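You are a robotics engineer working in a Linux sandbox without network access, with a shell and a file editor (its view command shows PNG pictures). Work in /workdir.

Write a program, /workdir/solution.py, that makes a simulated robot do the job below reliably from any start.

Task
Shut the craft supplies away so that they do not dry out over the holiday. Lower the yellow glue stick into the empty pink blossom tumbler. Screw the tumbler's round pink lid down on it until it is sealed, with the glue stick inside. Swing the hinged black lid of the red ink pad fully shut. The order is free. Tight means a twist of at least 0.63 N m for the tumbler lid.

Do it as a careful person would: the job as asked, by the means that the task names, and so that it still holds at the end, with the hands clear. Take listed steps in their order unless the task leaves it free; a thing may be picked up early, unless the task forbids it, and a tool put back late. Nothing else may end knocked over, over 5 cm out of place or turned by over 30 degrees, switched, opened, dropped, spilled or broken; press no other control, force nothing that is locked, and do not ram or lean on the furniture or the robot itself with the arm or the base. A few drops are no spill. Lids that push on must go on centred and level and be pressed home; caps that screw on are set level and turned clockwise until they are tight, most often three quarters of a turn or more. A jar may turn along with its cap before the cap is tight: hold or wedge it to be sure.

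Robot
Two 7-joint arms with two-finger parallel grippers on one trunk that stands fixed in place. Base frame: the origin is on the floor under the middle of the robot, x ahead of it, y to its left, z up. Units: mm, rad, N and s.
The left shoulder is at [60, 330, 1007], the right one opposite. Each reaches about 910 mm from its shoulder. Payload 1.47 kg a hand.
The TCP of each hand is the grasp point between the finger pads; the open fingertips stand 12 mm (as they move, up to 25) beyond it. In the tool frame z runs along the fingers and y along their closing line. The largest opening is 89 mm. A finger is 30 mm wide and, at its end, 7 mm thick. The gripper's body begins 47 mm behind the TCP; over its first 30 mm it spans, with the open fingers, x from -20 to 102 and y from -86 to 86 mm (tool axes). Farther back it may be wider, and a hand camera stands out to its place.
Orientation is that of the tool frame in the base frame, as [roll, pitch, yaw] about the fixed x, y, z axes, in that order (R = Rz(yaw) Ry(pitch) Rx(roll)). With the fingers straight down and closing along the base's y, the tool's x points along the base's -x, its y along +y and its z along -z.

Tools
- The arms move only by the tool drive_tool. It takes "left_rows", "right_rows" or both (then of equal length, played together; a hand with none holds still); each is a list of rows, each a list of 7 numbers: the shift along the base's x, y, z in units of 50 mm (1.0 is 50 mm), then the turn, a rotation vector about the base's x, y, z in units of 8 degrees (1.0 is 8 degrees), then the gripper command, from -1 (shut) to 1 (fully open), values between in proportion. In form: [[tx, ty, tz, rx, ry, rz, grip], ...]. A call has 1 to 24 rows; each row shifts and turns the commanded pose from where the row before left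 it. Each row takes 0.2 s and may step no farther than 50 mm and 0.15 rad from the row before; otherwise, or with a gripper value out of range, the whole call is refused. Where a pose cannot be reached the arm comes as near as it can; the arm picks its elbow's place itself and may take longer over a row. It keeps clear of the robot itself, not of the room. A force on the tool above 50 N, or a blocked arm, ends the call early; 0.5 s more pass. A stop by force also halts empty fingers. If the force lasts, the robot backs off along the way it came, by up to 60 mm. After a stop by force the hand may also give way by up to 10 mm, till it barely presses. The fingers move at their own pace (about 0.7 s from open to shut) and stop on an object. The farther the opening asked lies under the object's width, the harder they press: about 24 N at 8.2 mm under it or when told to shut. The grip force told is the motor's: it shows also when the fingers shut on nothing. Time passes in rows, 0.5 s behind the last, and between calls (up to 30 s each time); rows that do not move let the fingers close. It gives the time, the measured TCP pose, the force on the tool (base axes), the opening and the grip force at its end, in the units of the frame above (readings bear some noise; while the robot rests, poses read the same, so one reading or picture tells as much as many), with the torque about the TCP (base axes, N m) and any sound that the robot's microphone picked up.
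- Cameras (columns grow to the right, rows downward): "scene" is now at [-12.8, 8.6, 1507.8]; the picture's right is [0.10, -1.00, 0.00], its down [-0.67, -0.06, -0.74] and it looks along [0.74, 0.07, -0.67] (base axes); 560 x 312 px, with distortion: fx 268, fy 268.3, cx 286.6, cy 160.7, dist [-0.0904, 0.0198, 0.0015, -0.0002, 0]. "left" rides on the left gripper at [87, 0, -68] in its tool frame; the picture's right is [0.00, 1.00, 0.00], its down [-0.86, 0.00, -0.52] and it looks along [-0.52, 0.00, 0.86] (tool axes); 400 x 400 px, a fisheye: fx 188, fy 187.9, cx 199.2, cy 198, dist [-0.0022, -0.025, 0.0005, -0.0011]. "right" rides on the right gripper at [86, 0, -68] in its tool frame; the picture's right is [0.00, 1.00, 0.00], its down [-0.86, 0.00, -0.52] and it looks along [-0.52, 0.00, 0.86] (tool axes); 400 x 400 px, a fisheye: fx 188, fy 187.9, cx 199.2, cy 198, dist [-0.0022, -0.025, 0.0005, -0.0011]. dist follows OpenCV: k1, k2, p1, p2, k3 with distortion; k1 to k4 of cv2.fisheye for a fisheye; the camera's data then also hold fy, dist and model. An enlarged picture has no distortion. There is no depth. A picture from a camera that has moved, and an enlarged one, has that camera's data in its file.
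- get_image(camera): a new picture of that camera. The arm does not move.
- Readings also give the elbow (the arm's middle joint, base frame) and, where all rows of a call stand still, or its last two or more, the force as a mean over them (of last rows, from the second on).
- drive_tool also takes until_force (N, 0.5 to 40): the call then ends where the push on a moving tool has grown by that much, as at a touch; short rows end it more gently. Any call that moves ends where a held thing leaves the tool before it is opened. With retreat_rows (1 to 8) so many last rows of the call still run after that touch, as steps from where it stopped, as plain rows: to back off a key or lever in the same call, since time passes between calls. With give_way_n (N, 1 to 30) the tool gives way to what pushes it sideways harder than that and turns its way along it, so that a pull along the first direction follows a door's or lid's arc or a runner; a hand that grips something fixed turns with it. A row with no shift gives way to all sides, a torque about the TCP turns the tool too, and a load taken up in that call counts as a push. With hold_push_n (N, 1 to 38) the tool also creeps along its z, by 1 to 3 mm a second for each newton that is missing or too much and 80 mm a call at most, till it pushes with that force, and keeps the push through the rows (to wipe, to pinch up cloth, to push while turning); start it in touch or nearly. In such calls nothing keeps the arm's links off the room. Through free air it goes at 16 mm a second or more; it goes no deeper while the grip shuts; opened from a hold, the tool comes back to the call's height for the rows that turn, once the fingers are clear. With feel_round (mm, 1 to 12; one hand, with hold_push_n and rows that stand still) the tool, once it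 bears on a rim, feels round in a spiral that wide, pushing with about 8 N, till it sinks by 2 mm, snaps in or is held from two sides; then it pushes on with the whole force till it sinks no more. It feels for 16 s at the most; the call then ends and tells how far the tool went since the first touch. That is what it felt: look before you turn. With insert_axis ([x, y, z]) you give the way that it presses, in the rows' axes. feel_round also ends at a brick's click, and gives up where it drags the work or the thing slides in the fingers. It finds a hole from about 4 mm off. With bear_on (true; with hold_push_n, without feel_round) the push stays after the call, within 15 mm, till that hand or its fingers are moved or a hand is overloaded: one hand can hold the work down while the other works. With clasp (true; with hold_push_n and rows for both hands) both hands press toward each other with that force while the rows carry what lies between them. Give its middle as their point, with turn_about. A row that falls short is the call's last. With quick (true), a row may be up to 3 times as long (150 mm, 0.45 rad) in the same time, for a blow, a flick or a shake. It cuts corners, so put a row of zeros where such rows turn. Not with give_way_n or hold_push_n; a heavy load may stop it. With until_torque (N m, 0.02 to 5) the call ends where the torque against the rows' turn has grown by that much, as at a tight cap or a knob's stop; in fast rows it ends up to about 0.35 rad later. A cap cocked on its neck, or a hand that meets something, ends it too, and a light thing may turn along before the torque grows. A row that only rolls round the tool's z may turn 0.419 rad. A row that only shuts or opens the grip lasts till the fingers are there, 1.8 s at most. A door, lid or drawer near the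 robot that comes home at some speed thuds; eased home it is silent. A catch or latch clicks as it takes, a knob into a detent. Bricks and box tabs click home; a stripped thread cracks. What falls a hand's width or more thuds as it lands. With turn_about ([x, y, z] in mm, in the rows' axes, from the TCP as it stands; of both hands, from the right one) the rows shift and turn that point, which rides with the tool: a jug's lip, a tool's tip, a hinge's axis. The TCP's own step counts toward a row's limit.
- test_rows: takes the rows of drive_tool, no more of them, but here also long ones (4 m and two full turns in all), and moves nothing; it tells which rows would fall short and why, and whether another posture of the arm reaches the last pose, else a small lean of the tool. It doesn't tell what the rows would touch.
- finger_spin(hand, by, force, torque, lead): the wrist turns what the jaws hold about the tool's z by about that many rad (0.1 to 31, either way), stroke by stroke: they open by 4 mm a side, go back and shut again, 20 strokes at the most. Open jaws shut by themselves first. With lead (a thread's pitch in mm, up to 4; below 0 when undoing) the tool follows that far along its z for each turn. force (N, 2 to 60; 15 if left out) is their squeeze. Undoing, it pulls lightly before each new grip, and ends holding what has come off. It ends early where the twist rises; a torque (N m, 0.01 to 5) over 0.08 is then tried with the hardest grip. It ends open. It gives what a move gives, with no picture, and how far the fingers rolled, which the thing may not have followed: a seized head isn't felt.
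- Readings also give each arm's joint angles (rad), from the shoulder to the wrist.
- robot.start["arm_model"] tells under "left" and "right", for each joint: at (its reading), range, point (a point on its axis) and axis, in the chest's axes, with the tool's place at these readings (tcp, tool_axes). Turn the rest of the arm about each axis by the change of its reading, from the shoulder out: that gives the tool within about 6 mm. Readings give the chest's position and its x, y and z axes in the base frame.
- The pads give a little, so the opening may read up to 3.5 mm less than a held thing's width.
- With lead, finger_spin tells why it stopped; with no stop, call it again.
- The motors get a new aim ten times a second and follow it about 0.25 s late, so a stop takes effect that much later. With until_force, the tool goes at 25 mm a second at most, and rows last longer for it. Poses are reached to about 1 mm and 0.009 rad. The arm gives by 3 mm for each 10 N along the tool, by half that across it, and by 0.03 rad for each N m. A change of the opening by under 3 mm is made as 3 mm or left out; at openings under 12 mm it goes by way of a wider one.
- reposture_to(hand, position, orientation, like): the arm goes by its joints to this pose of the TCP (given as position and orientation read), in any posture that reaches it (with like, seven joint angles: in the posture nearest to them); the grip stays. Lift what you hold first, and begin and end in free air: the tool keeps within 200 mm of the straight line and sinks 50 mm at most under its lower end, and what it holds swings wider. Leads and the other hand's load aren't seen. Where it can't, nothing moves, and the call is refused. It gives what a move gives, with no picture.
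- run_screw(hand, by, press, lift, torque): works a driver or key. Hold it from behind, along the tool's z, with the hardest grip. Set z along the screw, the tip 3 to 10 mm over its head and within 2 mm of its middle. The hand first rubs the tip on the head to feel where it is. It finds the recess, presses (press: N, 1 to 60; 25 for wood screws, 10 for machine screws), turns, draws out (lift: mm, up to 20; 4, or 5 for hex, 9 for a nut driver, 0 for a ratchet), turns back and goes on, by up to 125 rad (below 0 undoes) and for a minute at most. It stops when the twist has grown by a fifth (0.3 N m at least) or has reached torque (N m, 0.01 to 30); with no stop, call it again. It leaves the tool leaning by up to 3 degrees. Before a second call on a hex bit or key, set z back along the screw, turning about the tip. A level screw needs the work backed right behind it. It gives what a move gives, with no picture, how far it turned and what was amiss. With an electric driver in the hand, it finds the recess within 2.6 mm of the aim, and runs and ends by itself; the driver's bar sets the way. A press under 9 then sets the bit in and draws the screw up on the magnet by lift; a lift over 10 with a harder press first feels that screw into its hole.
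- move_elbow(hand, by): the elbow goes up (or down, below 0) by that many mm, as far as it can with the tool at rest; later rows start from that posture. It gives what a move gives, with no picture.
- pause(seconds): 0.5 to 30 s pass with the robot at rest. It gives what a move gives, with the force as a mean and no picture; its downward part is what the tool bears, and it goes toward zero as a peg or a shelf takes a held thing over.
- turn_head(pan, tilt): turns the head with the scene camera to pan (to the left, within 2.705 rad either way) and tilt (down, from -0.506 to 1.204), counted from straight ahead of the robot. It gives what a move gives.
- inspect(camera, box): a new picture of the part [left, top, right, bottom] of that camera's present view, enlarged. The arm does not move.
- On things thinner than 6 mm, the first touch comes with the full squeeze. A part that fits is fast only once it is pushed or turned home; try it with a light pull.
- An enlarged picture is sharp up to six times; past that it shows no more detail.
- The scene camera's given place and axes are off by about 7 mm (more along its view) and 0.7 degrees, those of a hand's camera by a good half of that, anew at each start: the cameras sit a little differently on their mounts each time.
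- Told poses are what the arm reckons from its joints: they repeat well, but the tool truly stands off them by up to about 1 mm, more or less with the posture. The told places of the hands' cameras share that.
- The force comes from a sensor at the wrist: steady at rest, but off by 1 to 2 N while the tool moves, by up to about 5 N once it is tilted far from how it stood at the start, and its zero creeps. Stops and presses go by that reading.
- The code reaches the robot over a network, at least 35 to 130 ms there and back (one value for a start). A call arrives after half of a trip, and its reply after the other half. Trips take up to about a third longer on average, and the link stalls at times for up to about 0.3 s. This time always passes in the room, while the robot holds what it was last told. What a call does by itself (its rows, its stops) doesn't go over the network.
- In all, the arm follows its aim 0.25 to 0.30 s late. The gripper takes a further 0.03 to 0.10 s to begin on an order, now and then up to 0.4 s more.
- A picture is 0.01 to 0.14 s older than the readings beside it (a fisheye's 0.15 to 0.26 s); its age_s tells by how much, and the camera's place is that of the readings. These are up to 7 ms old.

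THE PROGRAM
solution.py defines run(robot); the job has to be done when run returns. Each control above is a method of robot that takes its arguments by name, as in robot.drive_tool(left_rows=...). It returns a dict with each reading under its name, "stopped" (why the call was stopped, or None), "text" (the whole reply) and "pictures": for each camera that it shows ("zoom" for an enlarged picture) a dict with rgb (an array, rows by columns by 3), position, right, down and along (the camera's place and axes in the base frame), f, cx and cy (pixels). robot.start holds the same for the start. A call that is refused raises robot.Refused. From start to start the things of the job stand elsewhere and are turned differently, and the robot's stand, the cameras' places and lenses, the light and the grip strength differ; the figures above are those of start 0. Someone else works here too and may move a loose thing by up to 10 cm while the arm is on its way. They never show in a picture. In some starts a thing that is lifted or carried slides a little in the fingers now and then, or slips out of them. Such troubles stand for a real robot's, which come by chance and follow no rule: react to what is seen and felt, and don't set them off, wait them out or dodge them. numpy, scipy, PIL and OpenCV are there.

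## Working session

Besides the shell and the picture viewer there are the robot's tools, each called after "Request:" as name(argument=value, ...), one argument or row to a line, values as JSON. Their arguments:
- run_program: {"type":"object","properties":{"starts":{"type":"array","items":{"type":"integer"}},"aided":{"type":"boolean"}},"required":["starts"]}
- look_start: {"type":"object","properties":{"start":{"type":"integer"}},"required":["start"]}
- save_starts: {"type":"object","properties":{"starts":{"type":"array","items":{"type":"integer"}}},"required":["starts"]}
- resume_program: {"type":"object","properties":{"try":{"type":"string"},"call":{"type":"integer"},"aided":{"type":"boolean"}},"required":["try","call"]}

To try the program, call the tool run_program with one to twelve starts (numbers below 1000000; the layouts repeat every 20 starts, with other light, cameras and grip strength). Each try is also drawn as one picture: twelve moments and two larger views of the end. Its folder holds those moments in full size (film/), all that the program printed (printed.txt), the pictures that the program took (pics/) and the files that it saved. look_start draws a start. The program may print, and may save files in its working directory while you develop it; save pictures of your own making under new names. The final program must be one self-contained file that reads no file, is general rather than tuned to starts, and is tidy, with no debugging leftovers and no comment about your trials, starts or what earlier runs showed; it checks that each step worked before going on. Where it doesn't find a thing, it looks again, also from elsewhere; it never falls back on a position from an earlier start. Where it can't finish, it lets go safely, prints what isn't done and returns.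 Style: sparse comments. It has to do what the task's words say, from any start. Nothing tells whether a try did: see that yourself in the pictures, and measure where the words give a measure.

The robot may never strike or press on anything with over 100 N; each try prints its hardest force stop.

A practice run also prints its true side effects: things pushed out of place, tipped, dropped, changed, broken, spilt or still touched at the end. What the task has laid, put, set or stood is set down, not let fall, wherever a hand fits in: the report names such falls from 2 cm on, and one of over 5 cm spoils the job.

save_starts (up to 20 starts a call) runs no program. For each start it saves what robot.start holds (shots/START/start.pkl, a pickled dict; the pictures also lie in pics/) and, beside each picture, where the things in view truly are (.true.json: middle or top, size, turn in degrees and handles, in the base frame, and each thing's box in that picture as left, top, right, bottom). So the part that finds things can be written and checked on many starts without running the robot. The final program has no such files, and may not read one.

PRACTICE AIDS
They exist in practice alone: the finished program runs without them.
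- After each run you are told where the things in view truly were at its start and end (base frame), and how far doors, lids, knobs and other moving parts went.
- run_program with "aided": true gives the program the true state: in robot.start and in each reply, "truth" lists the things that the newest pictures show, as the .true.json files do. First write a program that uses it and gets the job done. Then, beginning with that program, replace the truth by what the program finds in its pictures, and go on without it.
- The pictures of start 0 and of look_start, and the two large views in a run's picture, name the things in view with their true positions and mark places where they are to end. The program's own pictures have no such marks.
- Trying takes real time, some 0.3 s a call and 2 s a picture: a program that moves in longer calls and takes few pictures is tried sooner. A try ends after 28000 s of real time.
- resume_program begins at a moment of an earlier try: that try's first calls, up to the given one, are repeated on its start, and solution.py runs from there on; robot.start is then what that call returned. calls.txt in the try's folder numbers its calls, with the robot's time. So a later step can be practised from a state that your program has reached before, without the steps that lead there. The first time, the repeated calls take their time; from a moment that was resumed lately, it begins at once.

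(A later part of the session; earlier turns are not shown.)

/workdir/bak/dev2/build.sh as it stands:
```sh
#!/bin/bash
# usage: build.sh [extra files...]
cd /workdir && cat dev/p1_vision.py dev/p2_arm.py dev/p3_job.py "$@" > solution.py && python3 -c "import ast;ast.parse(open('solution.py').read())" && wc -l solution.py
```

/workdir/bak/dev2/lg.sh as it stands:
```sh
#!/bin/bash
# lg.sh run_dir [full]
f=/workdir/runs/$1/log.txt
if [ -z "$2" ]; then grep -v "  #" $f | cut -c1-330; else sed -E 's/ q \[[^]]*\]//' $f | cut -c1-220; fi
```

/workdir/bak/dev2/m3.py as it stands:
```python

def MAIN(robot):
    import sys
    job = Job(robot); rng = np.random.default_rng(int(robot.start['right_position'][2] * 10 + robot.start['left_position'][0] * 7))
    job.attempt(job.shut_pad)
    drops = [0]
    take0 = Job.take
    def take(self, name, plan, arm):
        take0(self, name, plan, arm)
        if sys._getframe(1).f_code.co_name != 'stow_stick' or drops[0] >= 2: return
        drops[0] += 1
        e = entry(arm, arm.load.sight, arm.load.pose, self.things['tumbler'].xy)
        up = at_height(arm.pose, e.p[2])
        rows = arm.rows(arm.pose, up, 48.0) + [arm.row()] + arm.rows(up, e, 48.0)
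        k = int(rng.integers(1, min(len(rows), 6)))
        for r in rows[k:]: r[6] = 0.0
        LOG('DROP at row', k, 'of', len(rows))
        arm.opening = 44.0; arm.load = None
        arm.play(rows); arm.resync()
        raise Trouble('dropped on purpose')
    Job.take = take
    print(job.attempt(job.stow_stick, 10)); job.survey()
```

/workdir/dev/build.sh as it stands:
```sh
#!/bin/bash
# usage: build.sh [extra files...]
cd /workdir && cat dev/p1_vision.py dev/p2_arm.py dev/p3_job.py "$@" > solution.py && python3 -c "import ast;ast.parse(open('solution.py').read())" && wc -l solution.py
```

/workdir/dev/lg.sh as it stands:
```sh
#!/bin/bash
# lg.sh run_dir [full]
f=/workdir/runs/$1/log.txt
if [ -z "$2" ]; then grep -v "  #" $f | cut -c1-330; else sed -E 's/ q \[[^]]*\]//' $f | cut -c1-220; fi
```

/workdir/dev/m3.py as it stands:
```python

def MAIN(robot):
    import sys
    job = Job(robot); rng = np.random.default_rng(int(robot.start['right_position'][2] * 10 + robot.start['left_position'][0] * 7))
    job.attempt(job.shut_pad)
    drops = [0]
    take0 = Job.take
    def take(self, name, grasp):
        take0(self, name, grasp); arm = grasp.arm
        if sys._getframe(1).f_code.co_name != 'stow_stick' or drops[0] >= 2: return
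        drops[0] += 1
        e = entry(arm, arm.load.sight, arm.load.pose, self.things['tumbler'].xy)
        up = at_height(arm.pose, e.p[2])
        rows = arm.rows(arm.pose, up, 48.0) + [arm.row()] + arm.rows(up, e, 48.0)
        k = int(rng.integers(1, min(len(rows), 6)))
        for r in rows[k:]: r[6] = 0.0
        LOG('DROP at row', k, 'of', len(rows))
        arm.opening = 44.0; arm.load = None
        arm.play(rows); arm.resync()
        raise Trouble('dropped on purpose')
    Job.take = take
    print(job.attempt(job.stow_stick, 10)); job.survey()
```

```bash
cd /workdir && dev/lg.sh 031_start10 full | awk '$1>=122 && $1<=134 || $1>=221 && $1<=252' | cut -c1-210
```

```text
 122.3   #70 r driv 1  [497.7, -172.2, 807.0] [-3.14, -0.96, 1.01] F [3.5, 1.9, 0.6] Tz 0.25 w 45.6 0.1 
 122.3 look right close lying stick [548. -92.] s=0.72 yaw=-122 err=[-1. -1.]
 122.3 grasp stick right [ 526.  -127.2  769.3] yaw 1.01 lean 0.96 open 46
 123.7   #72 r driv 2  [505.7, -158.4, 795.2] [-3.14, -0.96, 1.01] F [3.5, 1.7, 0.5] Tz 0.26 w 45.6 0.0 
 124.7   #73 r driv 2  [505.5, -158.1, 795.0] [-3.14, -0.96, 1.01] F [3.5, 1.9, 0.6] Tz 0.24 w 45.6 0.0 
 128.7   #74 r driv 15 {'until_force': 5.0} [525.4, -127.1, 769.9] [-3.14, -0.96, 1.01] F [3.5, 1.9, 0.5] Tz 0.24 w 45.6 0.1 
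 129.9   #75 r driv 1  [525.4, -127.0, 769.9] [-3.14, -0.96, 1.01] F [3.8, 1.7, 0.6] Tz 0.27 w 24.8 27.8 
 131.5   #76 r driv 18  [525.1, -126.7, 993.2] [-3.14, -0.95, 1.01] F [3.4, 2.1, 0.0] Tz 0.21 w 0.0 22.5 stopped in row 6 (right hand): the held thing left the tool; the commanded pose is now the measured one
 131.5 PRINT stow_stick: stopped in row 6 (right hand): the held thing left the tool
 132.7   #77 r driv 1  [525.1, -126.7, 992.8] [-3.14, -0.96, 1.01] F [3.6, 2.1, 0.6] Tz 0.24 w 45.6 0.0 
 221.8   #124 r driv 6 {'until_force': 10.0} [505.5, -193.5, 806.4] [-3.14, -0.96, 1.08] F [3.7, 1.9, 0.4] Tz 0.3 w 46.4 0.0 
 221.8 look right close lying stick [ 552. -108.] s=0.69 yaw=-118 err=[0. 0.]
 221.8 grasp stick right [ 532.5 -144.6  769.3] yaw 1.08 lean 0.96 open 46
 223.2   #126 r driv 2  [515.3, -177.6, 795.6] [-3.14, -0.96, 1.08] F [3.7, 1.8, 0.5] Tz 0.3 w 46.4 0.1 
 224.3   #127 r driv 2  [515.1, -177.8, 795.6] [-3.14, -0.96, 1.08] F [3.5, 1.5, 0.6] Tz 0.3 w 46.4 0.1 
 228.3   #128 r driv 15 {'until_force': 5.0} [532.1, -144.8, 769.9] [-3.14, -0.96, 1.08] F [3.9, 1.8, 0.3] Tz 0.32 w 46.4 0.1 
 229.5   #129 r driv 1  [532.1, -145.4, 770.0] [-3.14, -0.96, 1.08] F [3.5, 1.3, 0.0] Tz 0.32 w 24.8 27.7 
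 233.9   #130 r driv 18  [640.6, -102.3, 994.9] [3.14, 0.3, 1.28] F [-0.8, -0.2, 0.5] Tz 0.02 w 24.8 27.9 
 234.7   #131 r driv 1  [639.3, -102.5, 993.6] [3.14, 0.3, 1.27] F [-0.6, -0.3, 0.1] Tz 0.0 w 24.8 28.1 
 235.8   #133 r driv 2  [639.2, -102.5, 993.4] [3.14, 0.3, 1.27] F [-0.6, -0.5, 0.1] Tz 0.01 w 24.8 27.9 
 239.2   #134 r driv 14 {'until_force': 5.0} [639.3, -102.0, 964.9] [3.14, 0.3, 1.27] F [-0.7, -0.1, 0.3] Tz 0.02 w 24.8 27.9 
 240.4   #135 r driv 3  [639.1, -101.6, 885.4] [-3.14, 0.3, 1.27] F [-0.7, -0.4, 0.5] Tz 0.01 w 24.8 27.5 
 241.3   #136 r driv 1  [639.8, -101.7, 887.4] [-3.14, 0.29, 1.28] F [-0.6, 0.3, 0.3] Tz 0.01 w 24.8 28.1 
 243.9   #137 r driv 15 {'until_force': 3.0} [640.3, -101.4, 863.0] [-3.14, 0.29, 1.28] F [-1.0, -0.5, 0.8] Tz 0.01 w 24.8 28.0 stopped in row 8 (
 244.9   #138 r driv 2  [640.2, -101.4, 865.0] [-3.14, 0.29, 1.28] F [-0.7, -0.3, 0.2] Tz 0.01 w 24.8 27.7 
 245.9   #139 r driv 1  [640.3, -102.5, 865.4] [3.14, 0.29, 1.28] F [-1.0, -0.1, 1.6] Tz 0.0 w 30.4 0.0 
 247.6   #140 r driv 5  [639.9, -101.8, 950.2] [-3.14, 0.29, 1.28] F [-0.6, -0.2, 0.5] Tz 0.0 w 30.4 0.0 
 251.0   #141 r driv 12  [560.0, -132.8, 949.7] [3.14, -0.01, 0.38] F [0.4, 0.4, 0.4] Tz -0.03 w 88.8 0.1 
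 251.0 PRINT True
```

View /workdir/runs/031_start10/film.png

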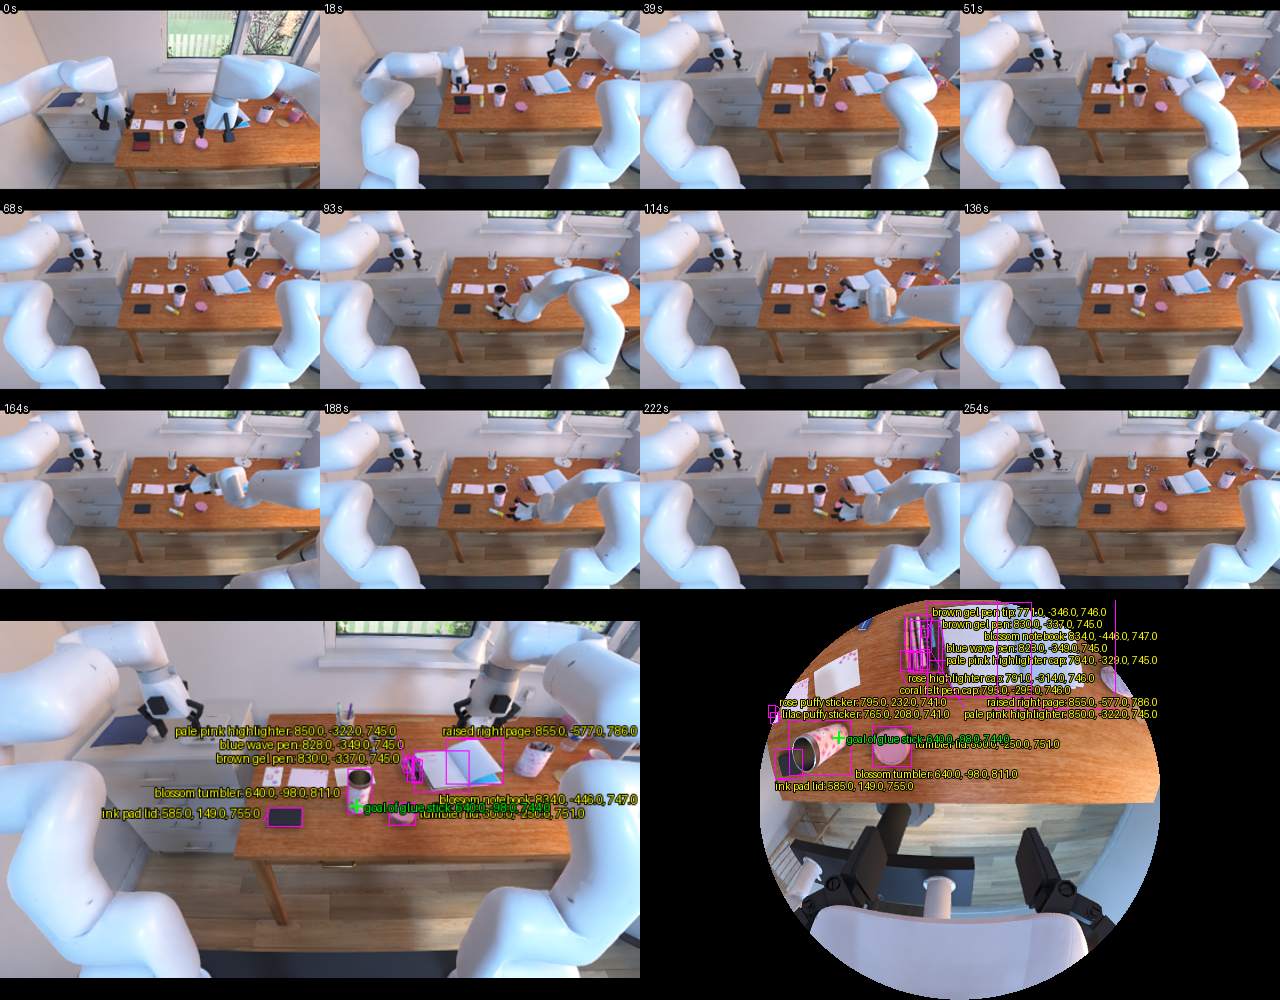

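```bash
cd /workdir && dev/build.sh dev/trace.py dev/m3.py
```

```text
1120 solution.py
```

Request:
run_program(
  starts=[17,0,2,4,6,9,12,14],
  aided=true,
)

```text
start 17: the program ran to its end; ended at 239 s after 138 calls; force stops 0; side effects: none; picture: runs/032_start17/film.png
truly, at the start (base frame, mm): glue stick middle [670.0, 120.0, 788.0], turned -90.0 degrees; tumbler top [690.0, 0.0, 744.0], turned -90.0 degrees; blossom tumbler middle [690.0, 0.0, 811.0], turned -90.0 degrees; ink pad lid middle [684.0, 250.0, 784.0], turned to 100.6 degrees (shut 0.0, open 180.0)
truly, at the end (base frame, mm): glue stick middle [628.0, 4.0, 792.0], turned 61.0 degrees; tumbler top [629.0, 2.0, 744.0], turned -90.0 degrees; blossom tumbler middle [629.0, 2.0, 811.0], turned -90.0 degrees; ink pad lid middle [635.0, 250.0, 755.0], turned to -0.0 degrees (shut 0.0, open 180.0); ink pad middle [636.0, 250.0, 747.0], turned -90.0 degrees; lilac puffy sticker middle [815.0, 308.0, 741.0], turned -90.0 degrees; tumbler lid middle [650.0, -150.0, 751.0], turned -90.0 degrees; rose puffy sticker middle [845.0, 332.0, 741.0], turned -90.0 degrees; raised right page middle [905.0, -477.0, 786.0], its own corners [[793.0, -433.0, 753.0], [814.0, -558.0, 802.0], [1016.0, -526.0, 802.0], [998.0, -401.0, 753.0]], 96% lying open; sticker sheet middle [850.0, 320.0, 740.0], turned -90.0 degrees; brown gel pen tip middle [821.0, -246.0, 746.0], slid to -0.0 (shut 0.0, open 4.0); blossom notebook middle [884.0, -346.0, 747.0], turned -81.0 degrees; pale puffy sticker middle [875.0, 308.0, 741.0], turned -90.0 degrees; pale pink highlighter cap middle [844.0, -229.0, 745.0], turned -82.0 degrees; rose highlighter cap middle [841.0, -214.0, 746.0], turned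 -83.0 degrees; red felt pen cap middle [877.0, -686.0, 861.0], turned 78.0 degrees
truly, parts that move: ink pad lid turns from 0 (shut) to 180 (open) degrees: 100.6 at the start, -0 to 100.6 on the way, -0 at the end; left desk drawer slides from 0 (shut) to 330 (open) mm: 0 at the start, 0 to 0 on the way, 0 at the end; kitchen scale tare button slides from 0 (shut) to 2 (open) mm: -0 at the start, -0 to -0 on the way, -0 at the end; brown gel pen tip slides from 0 (shut) to 4 (open) mm: -0 at the start, -0 to -0 on the way, -0 at the end
stow_stick: dropped on purpose
stow_stick: dropped on purpose
stow_stick: room had to be made for taking the stick
True

start 0: the program ran to its end; ended at 284 s after 161 calls; force stops 0; side effects: none; picture: runs/032_start0/film.png
truly, at the start (base frame, mm): glue stick middle [770.0, 20.0, 788.0], turned -90.0 degrees; tumbler top [790.0, -100.0, 744.0], turned -90.0 degrees; blossom tumbler middle [790.0, -100.0, 811.0], turned -90.0 degrees; ink pad lid middle [784.0, 150.0, 784.0], turned to 100.6 degrees (shut 0.0, open 180.0)
truly, at the end (base frame, mm): glue stick middle [675.0, -120.0, 792.0], turned 21.0 degrees; tumbler top [675.0, -119.0, 744.0], turned -88.0 degrees; blossom tumbler middle [675.0, -119.0, 811.0], turned -88.0 degrees; ink pad lid middle [735.0, 149.0, 755.0], turned to -0.0 degrees (shut 0.0, open 180.0); tumbler lid middle [750.0, -250.0, 751.0], turned -90.0 degrees; ink pad middle [736.0, 149.0, 747.0], turned -90.0 degrees
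truly, parts that move: ink pad lid turns from 0 (shut) to 180 (open) degrees: 100.6 at the start, -0 to 100.6 on the way, -0 at the end; left desk drawer slides from 0 (shut) to 330 (open) mm: 0 at the start, 0 to 0 on the way, 0 at the end; kitchen scale tare button slides from 0 (shut) to 2 (open) mm: -0 at the start, -0 to -0 on the way, -0 at the end; brown gel pen tip slides from 0 (shut) to 4 (open) mm: -0 at the start, -0 to -0 on the way, -0 at the end; turquoise gel pen button slides from 0 (shut) to 5 (open) mm: -0 at the start, -0 to -0 on the way, -0 at the end; turquoise gel pen clip turns from 0 (shut) to 12 (open) degrees: -0 at the start, -0 to -0 on the way, -0 at the end
stow_stick: dropped on purpose
stow_stick: dropped on purpose
stow_stick: room had to be made for taking the stick
stow_stick: room had to be made for taking the stick
True

start 2: the program ran to its end; ended at 213 s after 116 calls; force stops 0; side effects: none; picture: runs/032_start2/film.png
truly, at the start (base frame, mm): glue stick middle [720.0, 120.0, 788.0], turned -90.0 degrees; tumbler top [740.0, 0.0, 744.0], turned -90.0 degrees; blossom tumbler middle [740.0, 0.0, 811.0], turned -90.0 degrees; ink pad lid middle [734.0, 250.0, 784.0], turned to 100.6 degrees (shut 0.0, open 180.0)
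truly, at the end (base frame, mm): glue stick middle [644.0, -30.0, 792.0], turned -28.0 degrees; tumbler top [644.0, -30.0, 744.0], turned -91.0 degrees; blossom tumbler middle [644.0, -30.0, 811.0], turned -91.0 degrees; ink pad lid middle [685.0, 250.0, 755.0], turned to -0.0 degrees (shut 0.0, open 180.0); ink pad middle [686.0, 250.0, 747.0], turned -90.0 degrees; tumbler lid middle [700.0, -150.0, 751.0], turned -90.0 degrees; lilac puffy sticker middle [865.0, 308.0, 741.0], turned -90.0 degrees; rose puffy sticker middle [895.0, 332.0, 741.0], turned -90.0 degrees; brown gel pen tip middle [871.0, -246.0, 746.0], slid to -0.0 (shut 0.0, open 4.0); sticker sheet middle [900.0, 320.0, 740.0], turned -90.0 degrees
truly, parts that move: ink pad lid turns from 0 (shut) to 180 (open) degrees: 100.6 at the start, -0 to 100.6 on the way, -0 at the end; left desk drawer slides from 0 (shut) to 330 (open) mm: 0 at the start, 0 to 0 on the way, 0 at the end; brown gel pen tip slides from 0 (shut) to 4 (open) mm: -0 at the start, -0 to -0 on the way, -0 at the end
stow_stick: dropped on purpose
stow_stick: dropped on purpose
True

start 4: the program ran to its end; ended at 225 s after 130 calls; force stops 0; side effects: none; picture: runs/032_start4/film.png
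truly, at the start (base frame, mm): glue stick middle [720.0, -30.0, 788.0], turned -90.0 degrees; tumbler top [740.0, -150.0, 744.0], turned -90.0 degrees; blossom tumbler middle [740.0, -150.0, 811.0], turned -90.0 degrees; ink pad lid middle [734.0, 100.0, 784.0], turned to 100.6 degrees (shut 0.0, open 180.0)
truly, at the end (base frame, mm): glue stick middle [687.0, -149.0, 792.0], turned 51.0 degrees; tumbler top [691.0, -151.0, 744.0], turned -92.0 degrees; blossom tumbler middle [691.0, -151.0, 811.0], turned -92.0 degrees; ink pad lid middle [685.0, 100.0, 755.0], turned to -0.0 degrees (shut 0.0, open 180.0); tumbler lid middle [700.0, -300.0, 751.0], turned -90.0 degrees; brown gel pen tip middle [871.0, -396.0, 746.0], slid to -0.0 (shut 0.0, open 4.0); rose highlighter cap middle [891.0, -364.0, 746.0], turned -83.0 degrees; pale pink highlighter cap middle [894.0, -379.0, 745.0], turned -82.0 degrees; coral felt pen cap middle [895.0, -345.0, 746.0], turned -87.0 degrees
truly, parts that move: ink pad lid turns from 0 (shut) to 180 (open) degrees: 100.6 at the start, -0 to 100.6 on the way, -0 at the end; left desk drawer slides from 0 (shut) to 330 (open) mm: 0 at the start, 0 to 0 on the way, 0 at the end; kitchen scale tare button slides from 0 (shut) to 2 (open) mm: -0 at the start, -0 to -0 on the way, -0 at the end; brown gel pen tip slides from 0 (shut) to 4 (open) mm: -0 at the start, -0 to -0 on the way, -0 at the end
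stow_stick: the tumbler is not where it was seen
stow_stick: dropped on purpose
stow_stick: dropped on purpose
stow_stick: stopped in row 7 (right hand): the held thing left the tool
True

start 6: the program ran to its end; ended at 211 s after 123 calls; force stops 0; side effects: none; picture: runs/032_start6/film.png
truly, at the start (base frame, mm): glue stick middle [670.0, 70.0, 788.0], turned -90.0 degrees; blossom tumbler middle [690.0, -50.0, 811.0], turned -90.0 degrees; ink pad lid middle [684.0, 200.0, 784.0], turned to 100.6 degrees (shut 0.0, open 180.0)
truly, at the end (base frame, mm): glue stick middle [660.0, -53.0, 792.0], turned -52.0 degrees; tumbler top [660.0, -59.0, 744.0], turned -90.0 degrees; blossom tumbler middle [660.0, -59.0, 811.0], turned -90.0 degrees; ink pad lid middle [635.0, 200.0, 755.0], turned to -0.0 degrees (shut 0.0, open 180.0); tumbler lid middle [650.0, -200.0, 751.0], turned -90.0 degrees; ink pad middle [636.0, 200.0, 747.0], turned -90.0 degrees; brown gel pen tip middle [821.0, -296.0, 746.0], slid to -0.0 (shut 0.0, open 4.0); lilac puffy sticker middle [815.0, 258.0, 741.0], turned -90.0 degrees; pale pink highlighter cap middle [844.0, -279.0, 745.0], turned -82.0 degrees; rose highlighter cap middle [841.0, -264.0, 746.0], turned -83.0 degrees; rose puffy sticker middle [845.0, 282.0, 741.0], turned -90.0 degrees; blossom notebook middle [884.0, -396.0, 747.0], turned -81.0 degrees; raised right page middle [905.0, -527.0, 786.0], its own corners [[792.0, -483.0, 753.0], [814.0, -608.0, 802.0], [1016.0, -577.0, 802.0], [998.0, -451.0, 753.0]], 96% lying open; coral felt pen cap middle [845.0, -245.0, 746.0], turned -87.0 degrees; sticker sheet middle [850.0, 270.0, 740.0], turned -90.0 degrees; blue wave pen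 middle [878.0, -299.0, 745.0], turned -84.0 degrees
truly, parts that move: ink pad lid turns from 0 (shut) to 180 (open) degrees: 100.6 at the start, -0 to 100.6 on the way, -0 at the end; left desk drawer slides from 0 (shut) to 330 (open) mm: 0 at the start, 0 to 0 on the way, 0 at the end; brown gel pen tip slides from 0 (shut) to 4 (open) mm: -0 at the start, -0 to -0 on the way, -0 at the end
stow_stick: the tumbler is not where it was seen
stow_stick: dropped on purpose
stow_stick: dropped on purpose
True

start 9: the program ran to its end; ended at 344 s after 184 calls; force stops 0; side effects: none; picture: runs/032_start9/film.png
truly, at the start (base frame, mm): glue stick middle [620.0, 70.0, 788.0], turned -90.0 degrees; tumbler top [640.0, -50.0, 744.0], turned -90.0 degrees; blossom tumbler middle [640.0, -50.0, 811.0], turned -90.0 degrees; ink pad lid middle [634.0, 200.0, 784.0], turned to 100.6 degrees (shut 0.0, open 180.0); ink pad middle [584.0, 200.0, 747.0], turned -90.0 degrees
truly, at the end (base frame, mm): glue stick middle [640.0, -48.0, 792.0], turned -1.0 degrees; tumbler top [639.0, -48.0, 744.0], turned -90.0 degrees; blossom tumbler middle [639.0, -48.0, 811.0], turned -90.0 degrees; ink pad lid middle [585.0, 200.0, 755.0], turned to -0.0 degrees (shut 0.0, open 180.0); tumbler lid middle [600.0, -200.0, 751.0], turned -90.0 degrees; brown gel pen tip middle [771.0, -296.0, 746.0], slid to -0.0 (shut 0.0, open 4.0); ink pad middle [585.0, 200.0, 747.0], turned -90.0 degrees; pale pink highlighter cap middle [794.0, -279.0, 745.0], turned -82.0 degrees; raised right page middle [855.0, -527.0, 786.0], its own corners [[742.0, -483.0, 753.0], [764.0, -608.0, 802.0], [966.0, -577.0, 802.0], [948.0, -451.0, 753.0]], 96% lying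 open; lilac puffy sticker middle [765.0, 258.0, 741.0], turned -90.0 degrees; blossom notebook middle [834.0, -396.0, 747.0], turned -81.0 degrees; rose highlighter cap middle [791.0, -264.0, 746.0], turned -83.0 degrees; rose puffy sticker middle [795.0, 282.0, 741.0], turned -90.0 degrees; coral felt pen cap middle [795.0, -245.0, 746.0], turned -87.0 degrees; sticker sheet middle [800.0, 270.0, 740.0], turned -90.0 degrees; blue wave pen middle [828.0, -299.0, 745.0], turned -84.0 degrees
truly, parts that move: ink pad lid turns from 0 (shut) to 180 (open) degrees: 100.6 at the start, -0 to 100.6 on the way, -0 at the end; notebook cover turns from 0 (shut) to 180 (open) degrees: 180 at the start, 180 to 180 on the way, 180 at the end; left desk drawer slides from 0 (shut) to 330 (open) mm: 0 at the start, 0 to 0 on the way, 0 at the end; brown gel pen tip slides from 0 (shut) to 4 (open) mm: -0 at the start, -0 to -0 on the way, -0 at the end
stow_stick: dropped on purpose
stow_stick: the stick is not between the fingers
stow_stick: the stick is not between the fingers
stow_stick: room had to be made for taking the stick
stow_stick: dropped on purpose
True

start 12: the program ran to its end; ended at 247 s after 152 calls; force stops 0; side effects: tumbler was pushed out of place; glue was dropped, not set down; picture: runs/032_start12/film.png
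truly, at the start (base frame, mm): glue stick middle [720.0, 20.0, 788.0], turned -90.0 degrees; tumbler top [740.0, -100.0, 744.0], turned -90.0 degrees; blossom tumbler middle [740.0, -100.0, 811.0], turned -90.0 degrees; ink pad lid middle [734.0, 150.0, 784.0], turned to 100.6 degrees (shut 0.0, open 180.0)
truly, at the end (base frame, mm): glue stick middle [747.0, 117.0, 753.0], turned -15.0 degrees; tumbler top [664.0, -75.0, 744.0], turned -93.0 degrees; blossom tumbler middle [664.0, -75.0, 811.0], turned -93.0 degrees; ink pad lid middle [684.0, 149.0, 755.0], turned to -0.0 degrees (shut 0.0, open 180.0); tumbler lid middle [700.0, -250.0, 751.0], turned -90.0 degrees; brown gel pen tip middle [871.0, -346.0, 746.0], slid to -0.0 (shut 0.0, open 4.0); ink pad middle [685.0, 149.0, 747.0], turned -90.0 degrees; pale pink highlighter cap middle [894.0, -329.0, 745.0], turned -82.0 degrees; rose highlighter cap middle [891.0, -314.0, 746.0], turned -83.0 degrees; coral felt pen cap middle [895.0, -295.0, 746.0], turned -87.0 degrees
truly, parts that move: ink pad lid turns from 0 (shut) to 180 (open) degrees: 100.6 at the start, -0 to 100.6 on the way, -0 at the end; left desk drawer slides from 0 (shut) to 330 (open) mm: 0 at the start, 0 to 0 on the way, 0 at the end; kitchen scale tare button slides from 0 (shut) to 2 (open) mm: -0 at the start, -0 to -0 on the way, -0 at the end; brown gel pen tip slides from 0 (shut) to 4 (open) mm: -0 at the start, -0 to -0 on the way, -0 at the end
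stow_stick: the views of the tumbler disagree
stow_stick: dropped on purpose
stow_stick: no hand can get at the stick
stow_stick: no hand can get at the stick
stow_stick: no hand can get at the stick
stow_stick: no hand can get at the stick
stow_stick: no hand can get at the stick
stow_stick: no hand can get at the stick
stow_stick: no hand can get at the stick
stow_stick: no hand can get at the stick
False

start 14: the program ran to its end; ended at 173 s after 97 calls; force stops 0; side effects: none; picture: runs/032_start14/film.png
truly, at the start (base frame, mm): glue stick middle [570.0, 120.0, 788.0], turned -90.0 degrees; blossom tumbler middle [590.0, 0.0, 811.0], turned -90.0 degrees; ink pad lid middle [584.0, 250.0, 784.0], turned to 100.6 degrees (shut 0.0, open 180.0); tumbler lid middle [550.0, -150.0, 751.0], turned -90.0 degrees
truly, at the end (base frame, mm): glue stick middle [594.0, 0.0, 792.0], turned -166.0 degrees; tumbler top [591.0, -2.0, 744.0], turned -93.0 degrees; blossom tumbler middle [591.0, -2.0, 811.0], turned -93.0 degrees; ink pad lid middle [534.0, 250.0, 755.0], turned to -0.0 degrees (shut 0.0, open 180.0); raised right page middle [805.0, -477.0, 786.0], its own corners [[693.0, -433.0, 753.0], [714.0, -558.0, 802.0], [916.0, -527.0, 802.0], [898.0, -401.0, 753.0]], 96% lying open; lilac puffy sticker middle [715.0, 308.0, 741.0], turned -90.0 degrees; rose puffy sticker middle [745.0, 332.0, 741.0], turned -90.0 degrees; sticker sheet middle [750.0, 320.0, 740.0], turned -90.0 degrees; ink pad middle [535.0, 250.0, 747.0], turned -90.0 degrees; blossom notebook middle [784.0, -346.0, 747.0], turned -81.0 degrees; brown gel pen tip middle [721.0, -246.0, 746.0], slid to -0.0 (shut 0.0, open 4.0); pale puffy sticker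 middle [775.0, 308.0, 741.0], turned -90.0 degrees; brown felt pen cap middle [788.0, -677.0, 861.0], turned -12.0 degrees; red felt pen cap middle [777.0, -686.0, 861.0], turned 78.0 degrees; pale pink highlighter cap middle [744.0, -229.0, 745.0], turned -82.0 degrees; notebook cover middle [806.0, -493.0, 742.0], turned to 180.0 degrees (shut 0.0, open 180.0)
truly, parts that move: ink pad lid turns from 0 (shut) to 180 (open) degrees: 100.6 at the start, -0 to 100.6 on the way, -0 at the end; notebook cover turns from 0 (shut) to 180 (open) degrees: 180 at the start, 180 to 180 on the way, 180 at the end; left desk drawer slides from 0 (shut) to 330 (open) mm: 0 at the start, 0 to 0 on the way, 0 at the end; brown gel pen tip slides from 0 (shut) to 4 (open) mm: -0 at the start, -0 to -0 on the way, -0 at the end; kitchen scale tare button slides from 0 (shut) to 2 (open) mm: -0 at the start, -0 to -0 on the way, -0 at the end
stow_stick: dropped on purpose
stow_stick: dropped on purpose
True
```

```bash
cd /workdir && dev/lg.sh 032_start12 | grep -v "fit" | sed -E 's/\| lid [^|]*\|/|/; s/skew.*truestick//' | cut -c1-240 | head -32; grep -i "pushed\|side" -r runs/032_start12/*.txt | head -5 | cut -c1-300
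```

```text
   8.2 survey tumbler [ 736. -104.] s=0.91 err=[-4. -4.] | stick [728.  16.] s=0.81 err=[ 8. -4.] | pad [684. 148.] s=0.86 yaw=-2 err=[ 0. -2.]  [[720.0, 20.0, 788.0], 0]
  12.6 look left high pad [684. 154.] s=0.78 yaw=-2 err=[0. 4.]
  17.8 look left high pad [684. 152.] s=0.76 yaw=0 err=[0. 2.]
  17.8 grasp pad left [685.2 152.  816.5] yaw -0.03 lean 0.15 open 36
  37.6 survey tumbler [ 736. -104.] s=0.91 err=[-4. -4.] | stick [728.  16.] s=0.81 err=[ 8. -4.] | shut pad [688. 148.] s=0.98 yaw=0 err=[ 3. -1.]  [[720.0, 20.0, 788.0], 0]
  42.3 look right high tumbler [ 742.4 -102.2] s=0.91 err=[ 2.4 -2.2]
  51.7 PRINT stow_stick: the views of the tumbler disagree
  57.3 survey tumbler [692. -52.] s=0.89 err=[-5. -3.] | stick [728.  16.] s=0.83 err=[ 8. -4.] | shut pad [688. 148.] s=0.98 yaw=0 err=[ 3. -1.]  [[720.0, 20.0, 788.0], 0]
  62.6 look right high tumbler [699.3 -50.4] s=0.89 err=[ 2.3 -1.4]
  74.6 mount right [ 2.2 -2.7 -7.  -0.   0.3 -0. ]
  74.6 look right close tumbler [697.1 -49.3] s=0.89 err=[ 0.1 -0.3]
  74.6 grasp tumbler right [697.1 -49.3 862.4] yaw 0.41 lean 0.10 open 89
  88.4 place right [660.  -75.  862.4]
  93.3 survey tumbler [660. -80.] s=0.86 err=[-4. -5.] | stick [728.  16.] s=0.82 err=[ 8. -4.] | shut pad [688. 148.] s=0.98 yaw=0 err=[ 3. -1.]  [[720.0, 20.0, 788.0], 0]
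  97.0 look right high tumbler [664.7 -75.1] s=0.86 err=[ 0.7 -0.1]
  99.0 look right close tumbler [664.3 -75.3] s=0.86 err=[ 0.3 -0.3]
  99.0 grasp tumbler right [664.3 -75.3 874. ] yaw 0.40 lean 0.00 open 89
 107.9 look left high stick [720.  24.] s=0.92 err=[0. 4.]
 112.6 look left close stick [720.  24.] s=0.91 err=[0. 4.]
 112.6 grasp stick left [717.7  27.8 838.2] yaw -1.03 lean 0.35 open 56
 121.0 DROP at row 2 of 9
 123.6 PRINT stow_stick: dropped on purpose
 127.6 survey tumbler [660. -80.] s=0.86 err=[-4. -5.] | lying stick [754. 118.] s=0.40 yaw=74 err=[7. 1.] | shut pad [690. 148.] s=0.93 yaw=2 err=[ 5. -1.]  [[747.0, 117.0, 753.0], 90]
 131.9 look right high tumbler [664.7 -75.2] s=0.86 err=[ 0.7 -0.2]
 133.9 look right close tumbler [664.4 -75.2] s=0.86 err=[ 0.4 -0.2]
 133.9 grasp tumbler right [664.4 -75.2 874. ] yaw 0.40 lean 0.00 open 89
 133.9 PRINT stow_stick: no hand can get at the stick
 140.9 survey tumbler [660. -80.] s=0.86 err=[-4. -5.] | lying stick [754. 116.] s=0.40 yaw=74 err=[ 7. -1.] | shut pad [690. 148.] s=0.93 yaw=2 err=[ 5. -1.]  [[747.0, 117.0, 753.0], 90]
 146.8 look right high tumbler [665.  -74.9] s=0.86 err=[1.  0.1]
 150.5 look right close tumbler [664.3 -75. ] s=0.86 err=[ 0.3 -0. ]
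 150.5 grasp tumbler right [664.3 -75.  874. ] yaw 0.40 lean 0.00 open 89
 150.5 PRINT stow_stick: no hand can get at the stick
```

```bash
cd /workdir && dev/lg.sh 032_start9 | grep -v "fit\|look right.*tumbler\|grasp tumbler" | sed -E 's/\| lid [^|]*\|/|/; s/skew.*truestick//; s/survey tumbler[^|]*//' | cut -c1-200 | sed -n 6,36p
```

```text
  49.0 mount right [-0.7  1.  -4.2 -0.2 -0.  -0. ]
  60.6 look left high stick [620.  72.] s=0.83 err=[0. 2.]
  64.2 look left close stick [618.  72.] s=0.89 err=[-2.  2.]
  64.2 grasp stick left [618.  72. 839.] yaw -0.43 lean 0.00 open 56
  72.1 DROP at row 4 of 8
  74.6 PRINT stow_stick: dropped on purpose
  78.4 | lying stick [724.  80.] s=0.50 yaw=2 err=[0. 6.] | shut pad [582. 208.] s=0.98 yaw=0 err=[-3.  8.]  [[724.0, 74.0, 753.0], 90]
  93.2 look left high lying stick [726.  76.] s=0.59 yaw=2 err=[2. 2.]
  96.3 look left high lying stick [722.  76.] s=0.67 yaw=2 err=[-2.  2.]
 102.8 look left close lying stick [780.  76.] s=0.55 yaw=-178 err=[56.  2.]
 111.3 look left close lying stick [780.  78.] s=0.55 yaw=-176 err=[56.  4.]
 111.3 grasp stick left [784.3  78.1 771.4] yaw 0.03 lean 0.40 open 46
 120.6 PRINT stow_stick: the stick is not between the fingers
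 126.9 | lying stick [722.  82.] s=0.53 yaw=6 err=[0. 7.] | shut pad [582. 208.] s=0.98 yaw=0 err=[-3.  8.]  [[722.0, 75.0, 753.0], 90]
 142.5 look left high lying stick [722.  76.] s=0.67 yaw=6 err=[0. 1.]
 150.6 look left close lying stick [778.  82.] s=0.54 yaw=-174 err=[56.  7.]
 161.1 look left close lying stick [778.  82.] s=0.55 yaw=-174 err=[56.  7.]
 161.1 grasp stick left [782.3  82.4 771.4] yaw 0.10 lean 0.40 open 46
 170.4 PRINT stow_stick: the stick is not between the fingers
 175.9 | lying stick [718.  82.] s=0.57 yaw=4 err=[1. 8.] | shut pad [582. 208.] s=0.98 yaw=0 err=[-3.  8.]  [[717.0, 74.0, 753.0], 90]
 193.1 look left high lying stick [718.  76.] s=0.64 yaw=6 err=[1. 2.]
 195.8 look left high lying stick [716.  76.] s=0.66 yaw=6 err=[-1.  2.]
 204.1 look left close lying stick [714.  76.] s=0.56 yaw=4 err=[-3.  2.]
 204.1 grasp stick left [686.2  73.1 767.5] yaw 0.10 lean 0.00 open 46
 222.6 place left [693.9  85.1 767.5]
 222.6 PRINT stow_stick: room had to be made for taking the stick
 229.9 | lying stick [722.  78.] s=0.48 yaw=-24 err=[-1.  3.] | shut pad [582. 208.] s=0.98 yaw=0 err=[-3.  8.]  [[723.0, 75.0, 753.0], 90]
 245.9 look left high lying stick [726.  74.] s=0.66 yaw=-22 err=[ 3. -1.]
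 253.5 look left close lying stick [724.  74.] s=0.68 yaw=-22 err=[ 1. -1.]
 253.5 grasp stick left [685.6  89.5 769.3] yaw -0.38 lean 0.96 open 46
 262.3 DROP at row 1 of 29
```

```bash
cd /workdir && for r in 030_start1 032_start12 030_start15; do echo == $r; grep -A3 "place " runs/$r/log.txt | cut -c1-110 | head -4; done; ls runs/032_start12; printf 'def run(robot):\n    robot.pause(seconds=1)\n' > solution.py; for r in 030_start1 032_start12 030_start15; do grep -n "turn_head" runs/$r/calls.txt | head -5 | tr '\n' ' '; echo; done
```

```text
== 030_start1
  65.8 place right [ 690.  -150.   863.2]
  67.2   #43 r driv 4  [671.0, -155.2, 948.6] [-3.14, -0.3, 0.24] F [0.0, 0.0, -0.4] Tz -0.01 w 88.7 0.0 q [ 0
  69.0   #44 r driv 6  [620.4, -399.4, 1081.3] [-3.14, -0.0, 0.0] F [0.3, 0.5, 0.1] Tz -0.01 w 88.7 0.0 q [-0.
  70.0 survey tumbler [ 688. -156.] s=0.91 err=[-1. -6.] | stick [772. -36.] s=0.83 err=[ 2. -6.] | lid [ 752.
== 032_start12
  88.4 place right [660.  -75.  862.4]
  89.9   #57 r driv 4  [653.5, -76.9, 950.2] [-3.14, -0.1, 0.42] F [0.0, 0.3, -0.2] Tz 0.0 w 88.7 0.1 q [ 0.3 
  92.2   #58 r driv 8  [620.0, -400.5, 1079.1] [-3.14, 0.0, 0.0] F [0.1, 0.5, -0.4] Tz 0.02 w 88.7 0.0 q [-0.1
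  93.3 survey tumbler [660. -80.] s=0.86 err=[-4. -5.] | stick [728.  16.] s=0.82 err=[ 8. -4.] | lid [ 700. -
== 030_start15
  82.6 place left [645.  -30.  863.2]
  84.0   #53 l driv 4  [626.5, -22.8, 949.3] [-3.14, -0.3, -0.38] F [-0.3, 0.4, 0.0] Tz -0.01 w 88.4 0.0 q [ 0
  86.5   #54 l driv 10  [621.1, 398.8, 1080.8] [3.14, -0.0, 0.0] F [0.1, -0.5, 0.0] Tz 0.01 w 88.4 0.1 q [-0. 
  87.6 survey tumbler [640. -44.] s=0.86 err=[ -5. -15.] | stick [724. 108.] s=0.85 err=[  4. -12.] | lid [ 69
calls.txt
film
film.png
log.txt
pics
printed.txt
solution.py
3:3 7.8 s turn_head 20:20 37.7 s turn_head 45:45 70.0 s turn_head 75:75 112.8 s turn_head 148:148 261.3 s turn_head 
3:3 8.2 s turn_head 17:17 37.6 s turn_head 32:32 57.3 s turn_head 59:59 93.3 s turn_head 78:78 127.6 s turn_head 
3:3 7.8 s turn_head 18:18 34.8 s turn_head 31:31 52.7 s turn_head 55:55 87.6 s turn_head 93:93 143.6 s turn_head 
```

Request:
resume_program(
  try="030_start1",
  call=46,
)

```text
start 1: the program ran to its end; ended at 72 s after 1 calls; force stops 0; side effects: none; picture: runs/033_start1/film.png
truly, at the start (base frame, mm): glue stick middle [770.0, -30.0, 788.0], turned -90.0 degrees; tumbler top [790.0, -150.0, 744.0], turned -90.0 degrees; blossom tumbler middle [790.0, -150.0, 811.0], turned -90.0 degrees; ink pad lid middle [784.0, 100.0, 784.0], turned to 100.6 degrees (shut 0.0, open 180.0)
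truly, at the end (base frame, mm): glue stick middle [770.0, -30.0, 788.0], turned -90.0 degrees; tumbler top [689.0, -150.0, 744.0], turned -90.0 degrees; blossom tumbler middle [689.0, -150.0, 811.0], turned -90.0 degrees; ink pad lid middle [734.0, 99.0, 755.0], turned to -0.0 degrees (shut 0.0, open 180.0); tumbler lid middle [750.0, -300.0, 751.0], turned -90.0 degrees
truly, parts that move: ink pad lid turns from 0 (shut) to 180 (open) degrees: 100.6 at the start, -0 to 100.6 on the way, -0 at the end; left desk drawer slides from 0 (shut) to 330 (open) mm: 0 at the start, 0 to 0 on the way, 0 at the end
```

Request:
resume_program(
  try="032_start12",
  call=60,
)

```text
start 12: the program ran to its end; ended at 95 s after 1 calls; force stops 0; side effects: tumbler was pushed out of place; picture: runs/034_start12/film.png
truly, at the start (base frame, mm): glue stick middle [720.0, 20.0, 788.0], turned -90.0 degrees; tumbler top [740.0, -100.0, 744.0], turned -90.0 degrees; blossom tumbler middle [740.0, -100.0, 811.0], turned -90.0 degrees; ink pad lid middle [734.0, 150.0, 784.0], turned to 100.6 degrees (shut 0.0, open 180.0)
truly, at the end (base frame, mm): glue stick middle [720.0, 20.0, 788.0], turned -90.0 degrees; tumbler top [664.0, -75.0, 744.0], turned -93.0 degrees; blossom tumbler middle [664.0, -75.0, 811.0], turned -93.0 degrees; ink pad lid middle [684.0, 149.0, 755.0], turned to -0.0 degrees (shut 0.0, open 180.0); tumbler lid middle [700.0, -250.0, 751.0], turned -90.0 degrees; ink pad middle [685.0, 149.0, 747.0], turned -90.0 degrees; brown gel pen tip middle [871.0, -346.0, 746.0], slid to -0.0 (shut 0.0, open 4.0); pale pink highlighter cap middle [894.0, -329.0, 745.0], turned -82.0 degrees; rose highlighter cap middle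 [891.0, -314.0, 746.0], turned -83.0 degrees; coral felt pen cap middle [895.0, -295.0, 746.0], turned -87.0 degrees
truly, parts that move: ink pad lid turns from 0 (shut) to 180 (open) degrees: 100.6 at the start, -0 to 100.6 on the way, -0 at the end; left desk drawer slides from 0 (shut) to 330 (open) mm: 0 at the start, 0 to 0 on the way, 0 at the end; brown gel pen tip slides from 0 (shut) to 4 (open) mm: -0 at the start, -0 to -0 on the way, -0 at the end
```

Request:
resume_program(
  try="030_start15",
  call=56,
)

```text
start 15: the program ran to its end; ended at 89 s after 1 calls; force stops 0; side effects: none; picture: runs/035_start15/film.png
truly, at the start (base frame, mm): glue stick middle [720.0, 120.0, 788.0], turned -90.0 degrees; tumbler top [740.0, 0.0, 744.0], turned -90.0 degrees; blossom tumbler middle [740.0, 0.0, 811.0], turned -90.0 degrees; ink pad lid middle [734.0, 250.0, 784.0], turned to 100.6 degrees (shut 0.0, open 180.0)
truly, at the end (base frame, mm): glue stick middle [720.0, 120.0, 788.0], turned -90.0 degrees; tumbler top [645.0, -29.0, 744.0], turned -86.0 degrees; blossom tumbler middle [645.0, -29.0, 811.0], turned -86.0 degrees; ink pad lid middle [685.0, 250.0, 755.0], turned to -0.0 degrees (shut 0.0, open 180.0); ink pad middle [686.0, 250.0, 747.0], turned -90.0 degrees; tumbler lid middle [700.0, -150.0, 751.0], turned -90.0 degrees; lilac puffy sticker middle [865.0, 308.0, 741.0], turned -90.0 degrees; rose puffy sticker middle [895.0, 332.0, 741.0], turned -90.0 degrees; brown gel pen tip middle [871.0, -246.0, 746.0], slid to -0.0 (shut 0.0, open 4.0); sticker sheet middle [900.0, 320.0, 740.0], turned -90.0 degrees
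truly, parts that move: ink pad lid turns from 0 (shut) to 180 (open) degrees: 100.6 at the start, -0 to 100.6 on the way, -0 at the end; left desk drawer slides from 0 (shut) to 330 (open) mm: 0 at the start, 0 to 0 on the way, 0 at the end; brown gel pen tip slides from 0 (shut) to 4 (open) mm: -0 at the start, -0 to -0 on the way, -0 at the end
```

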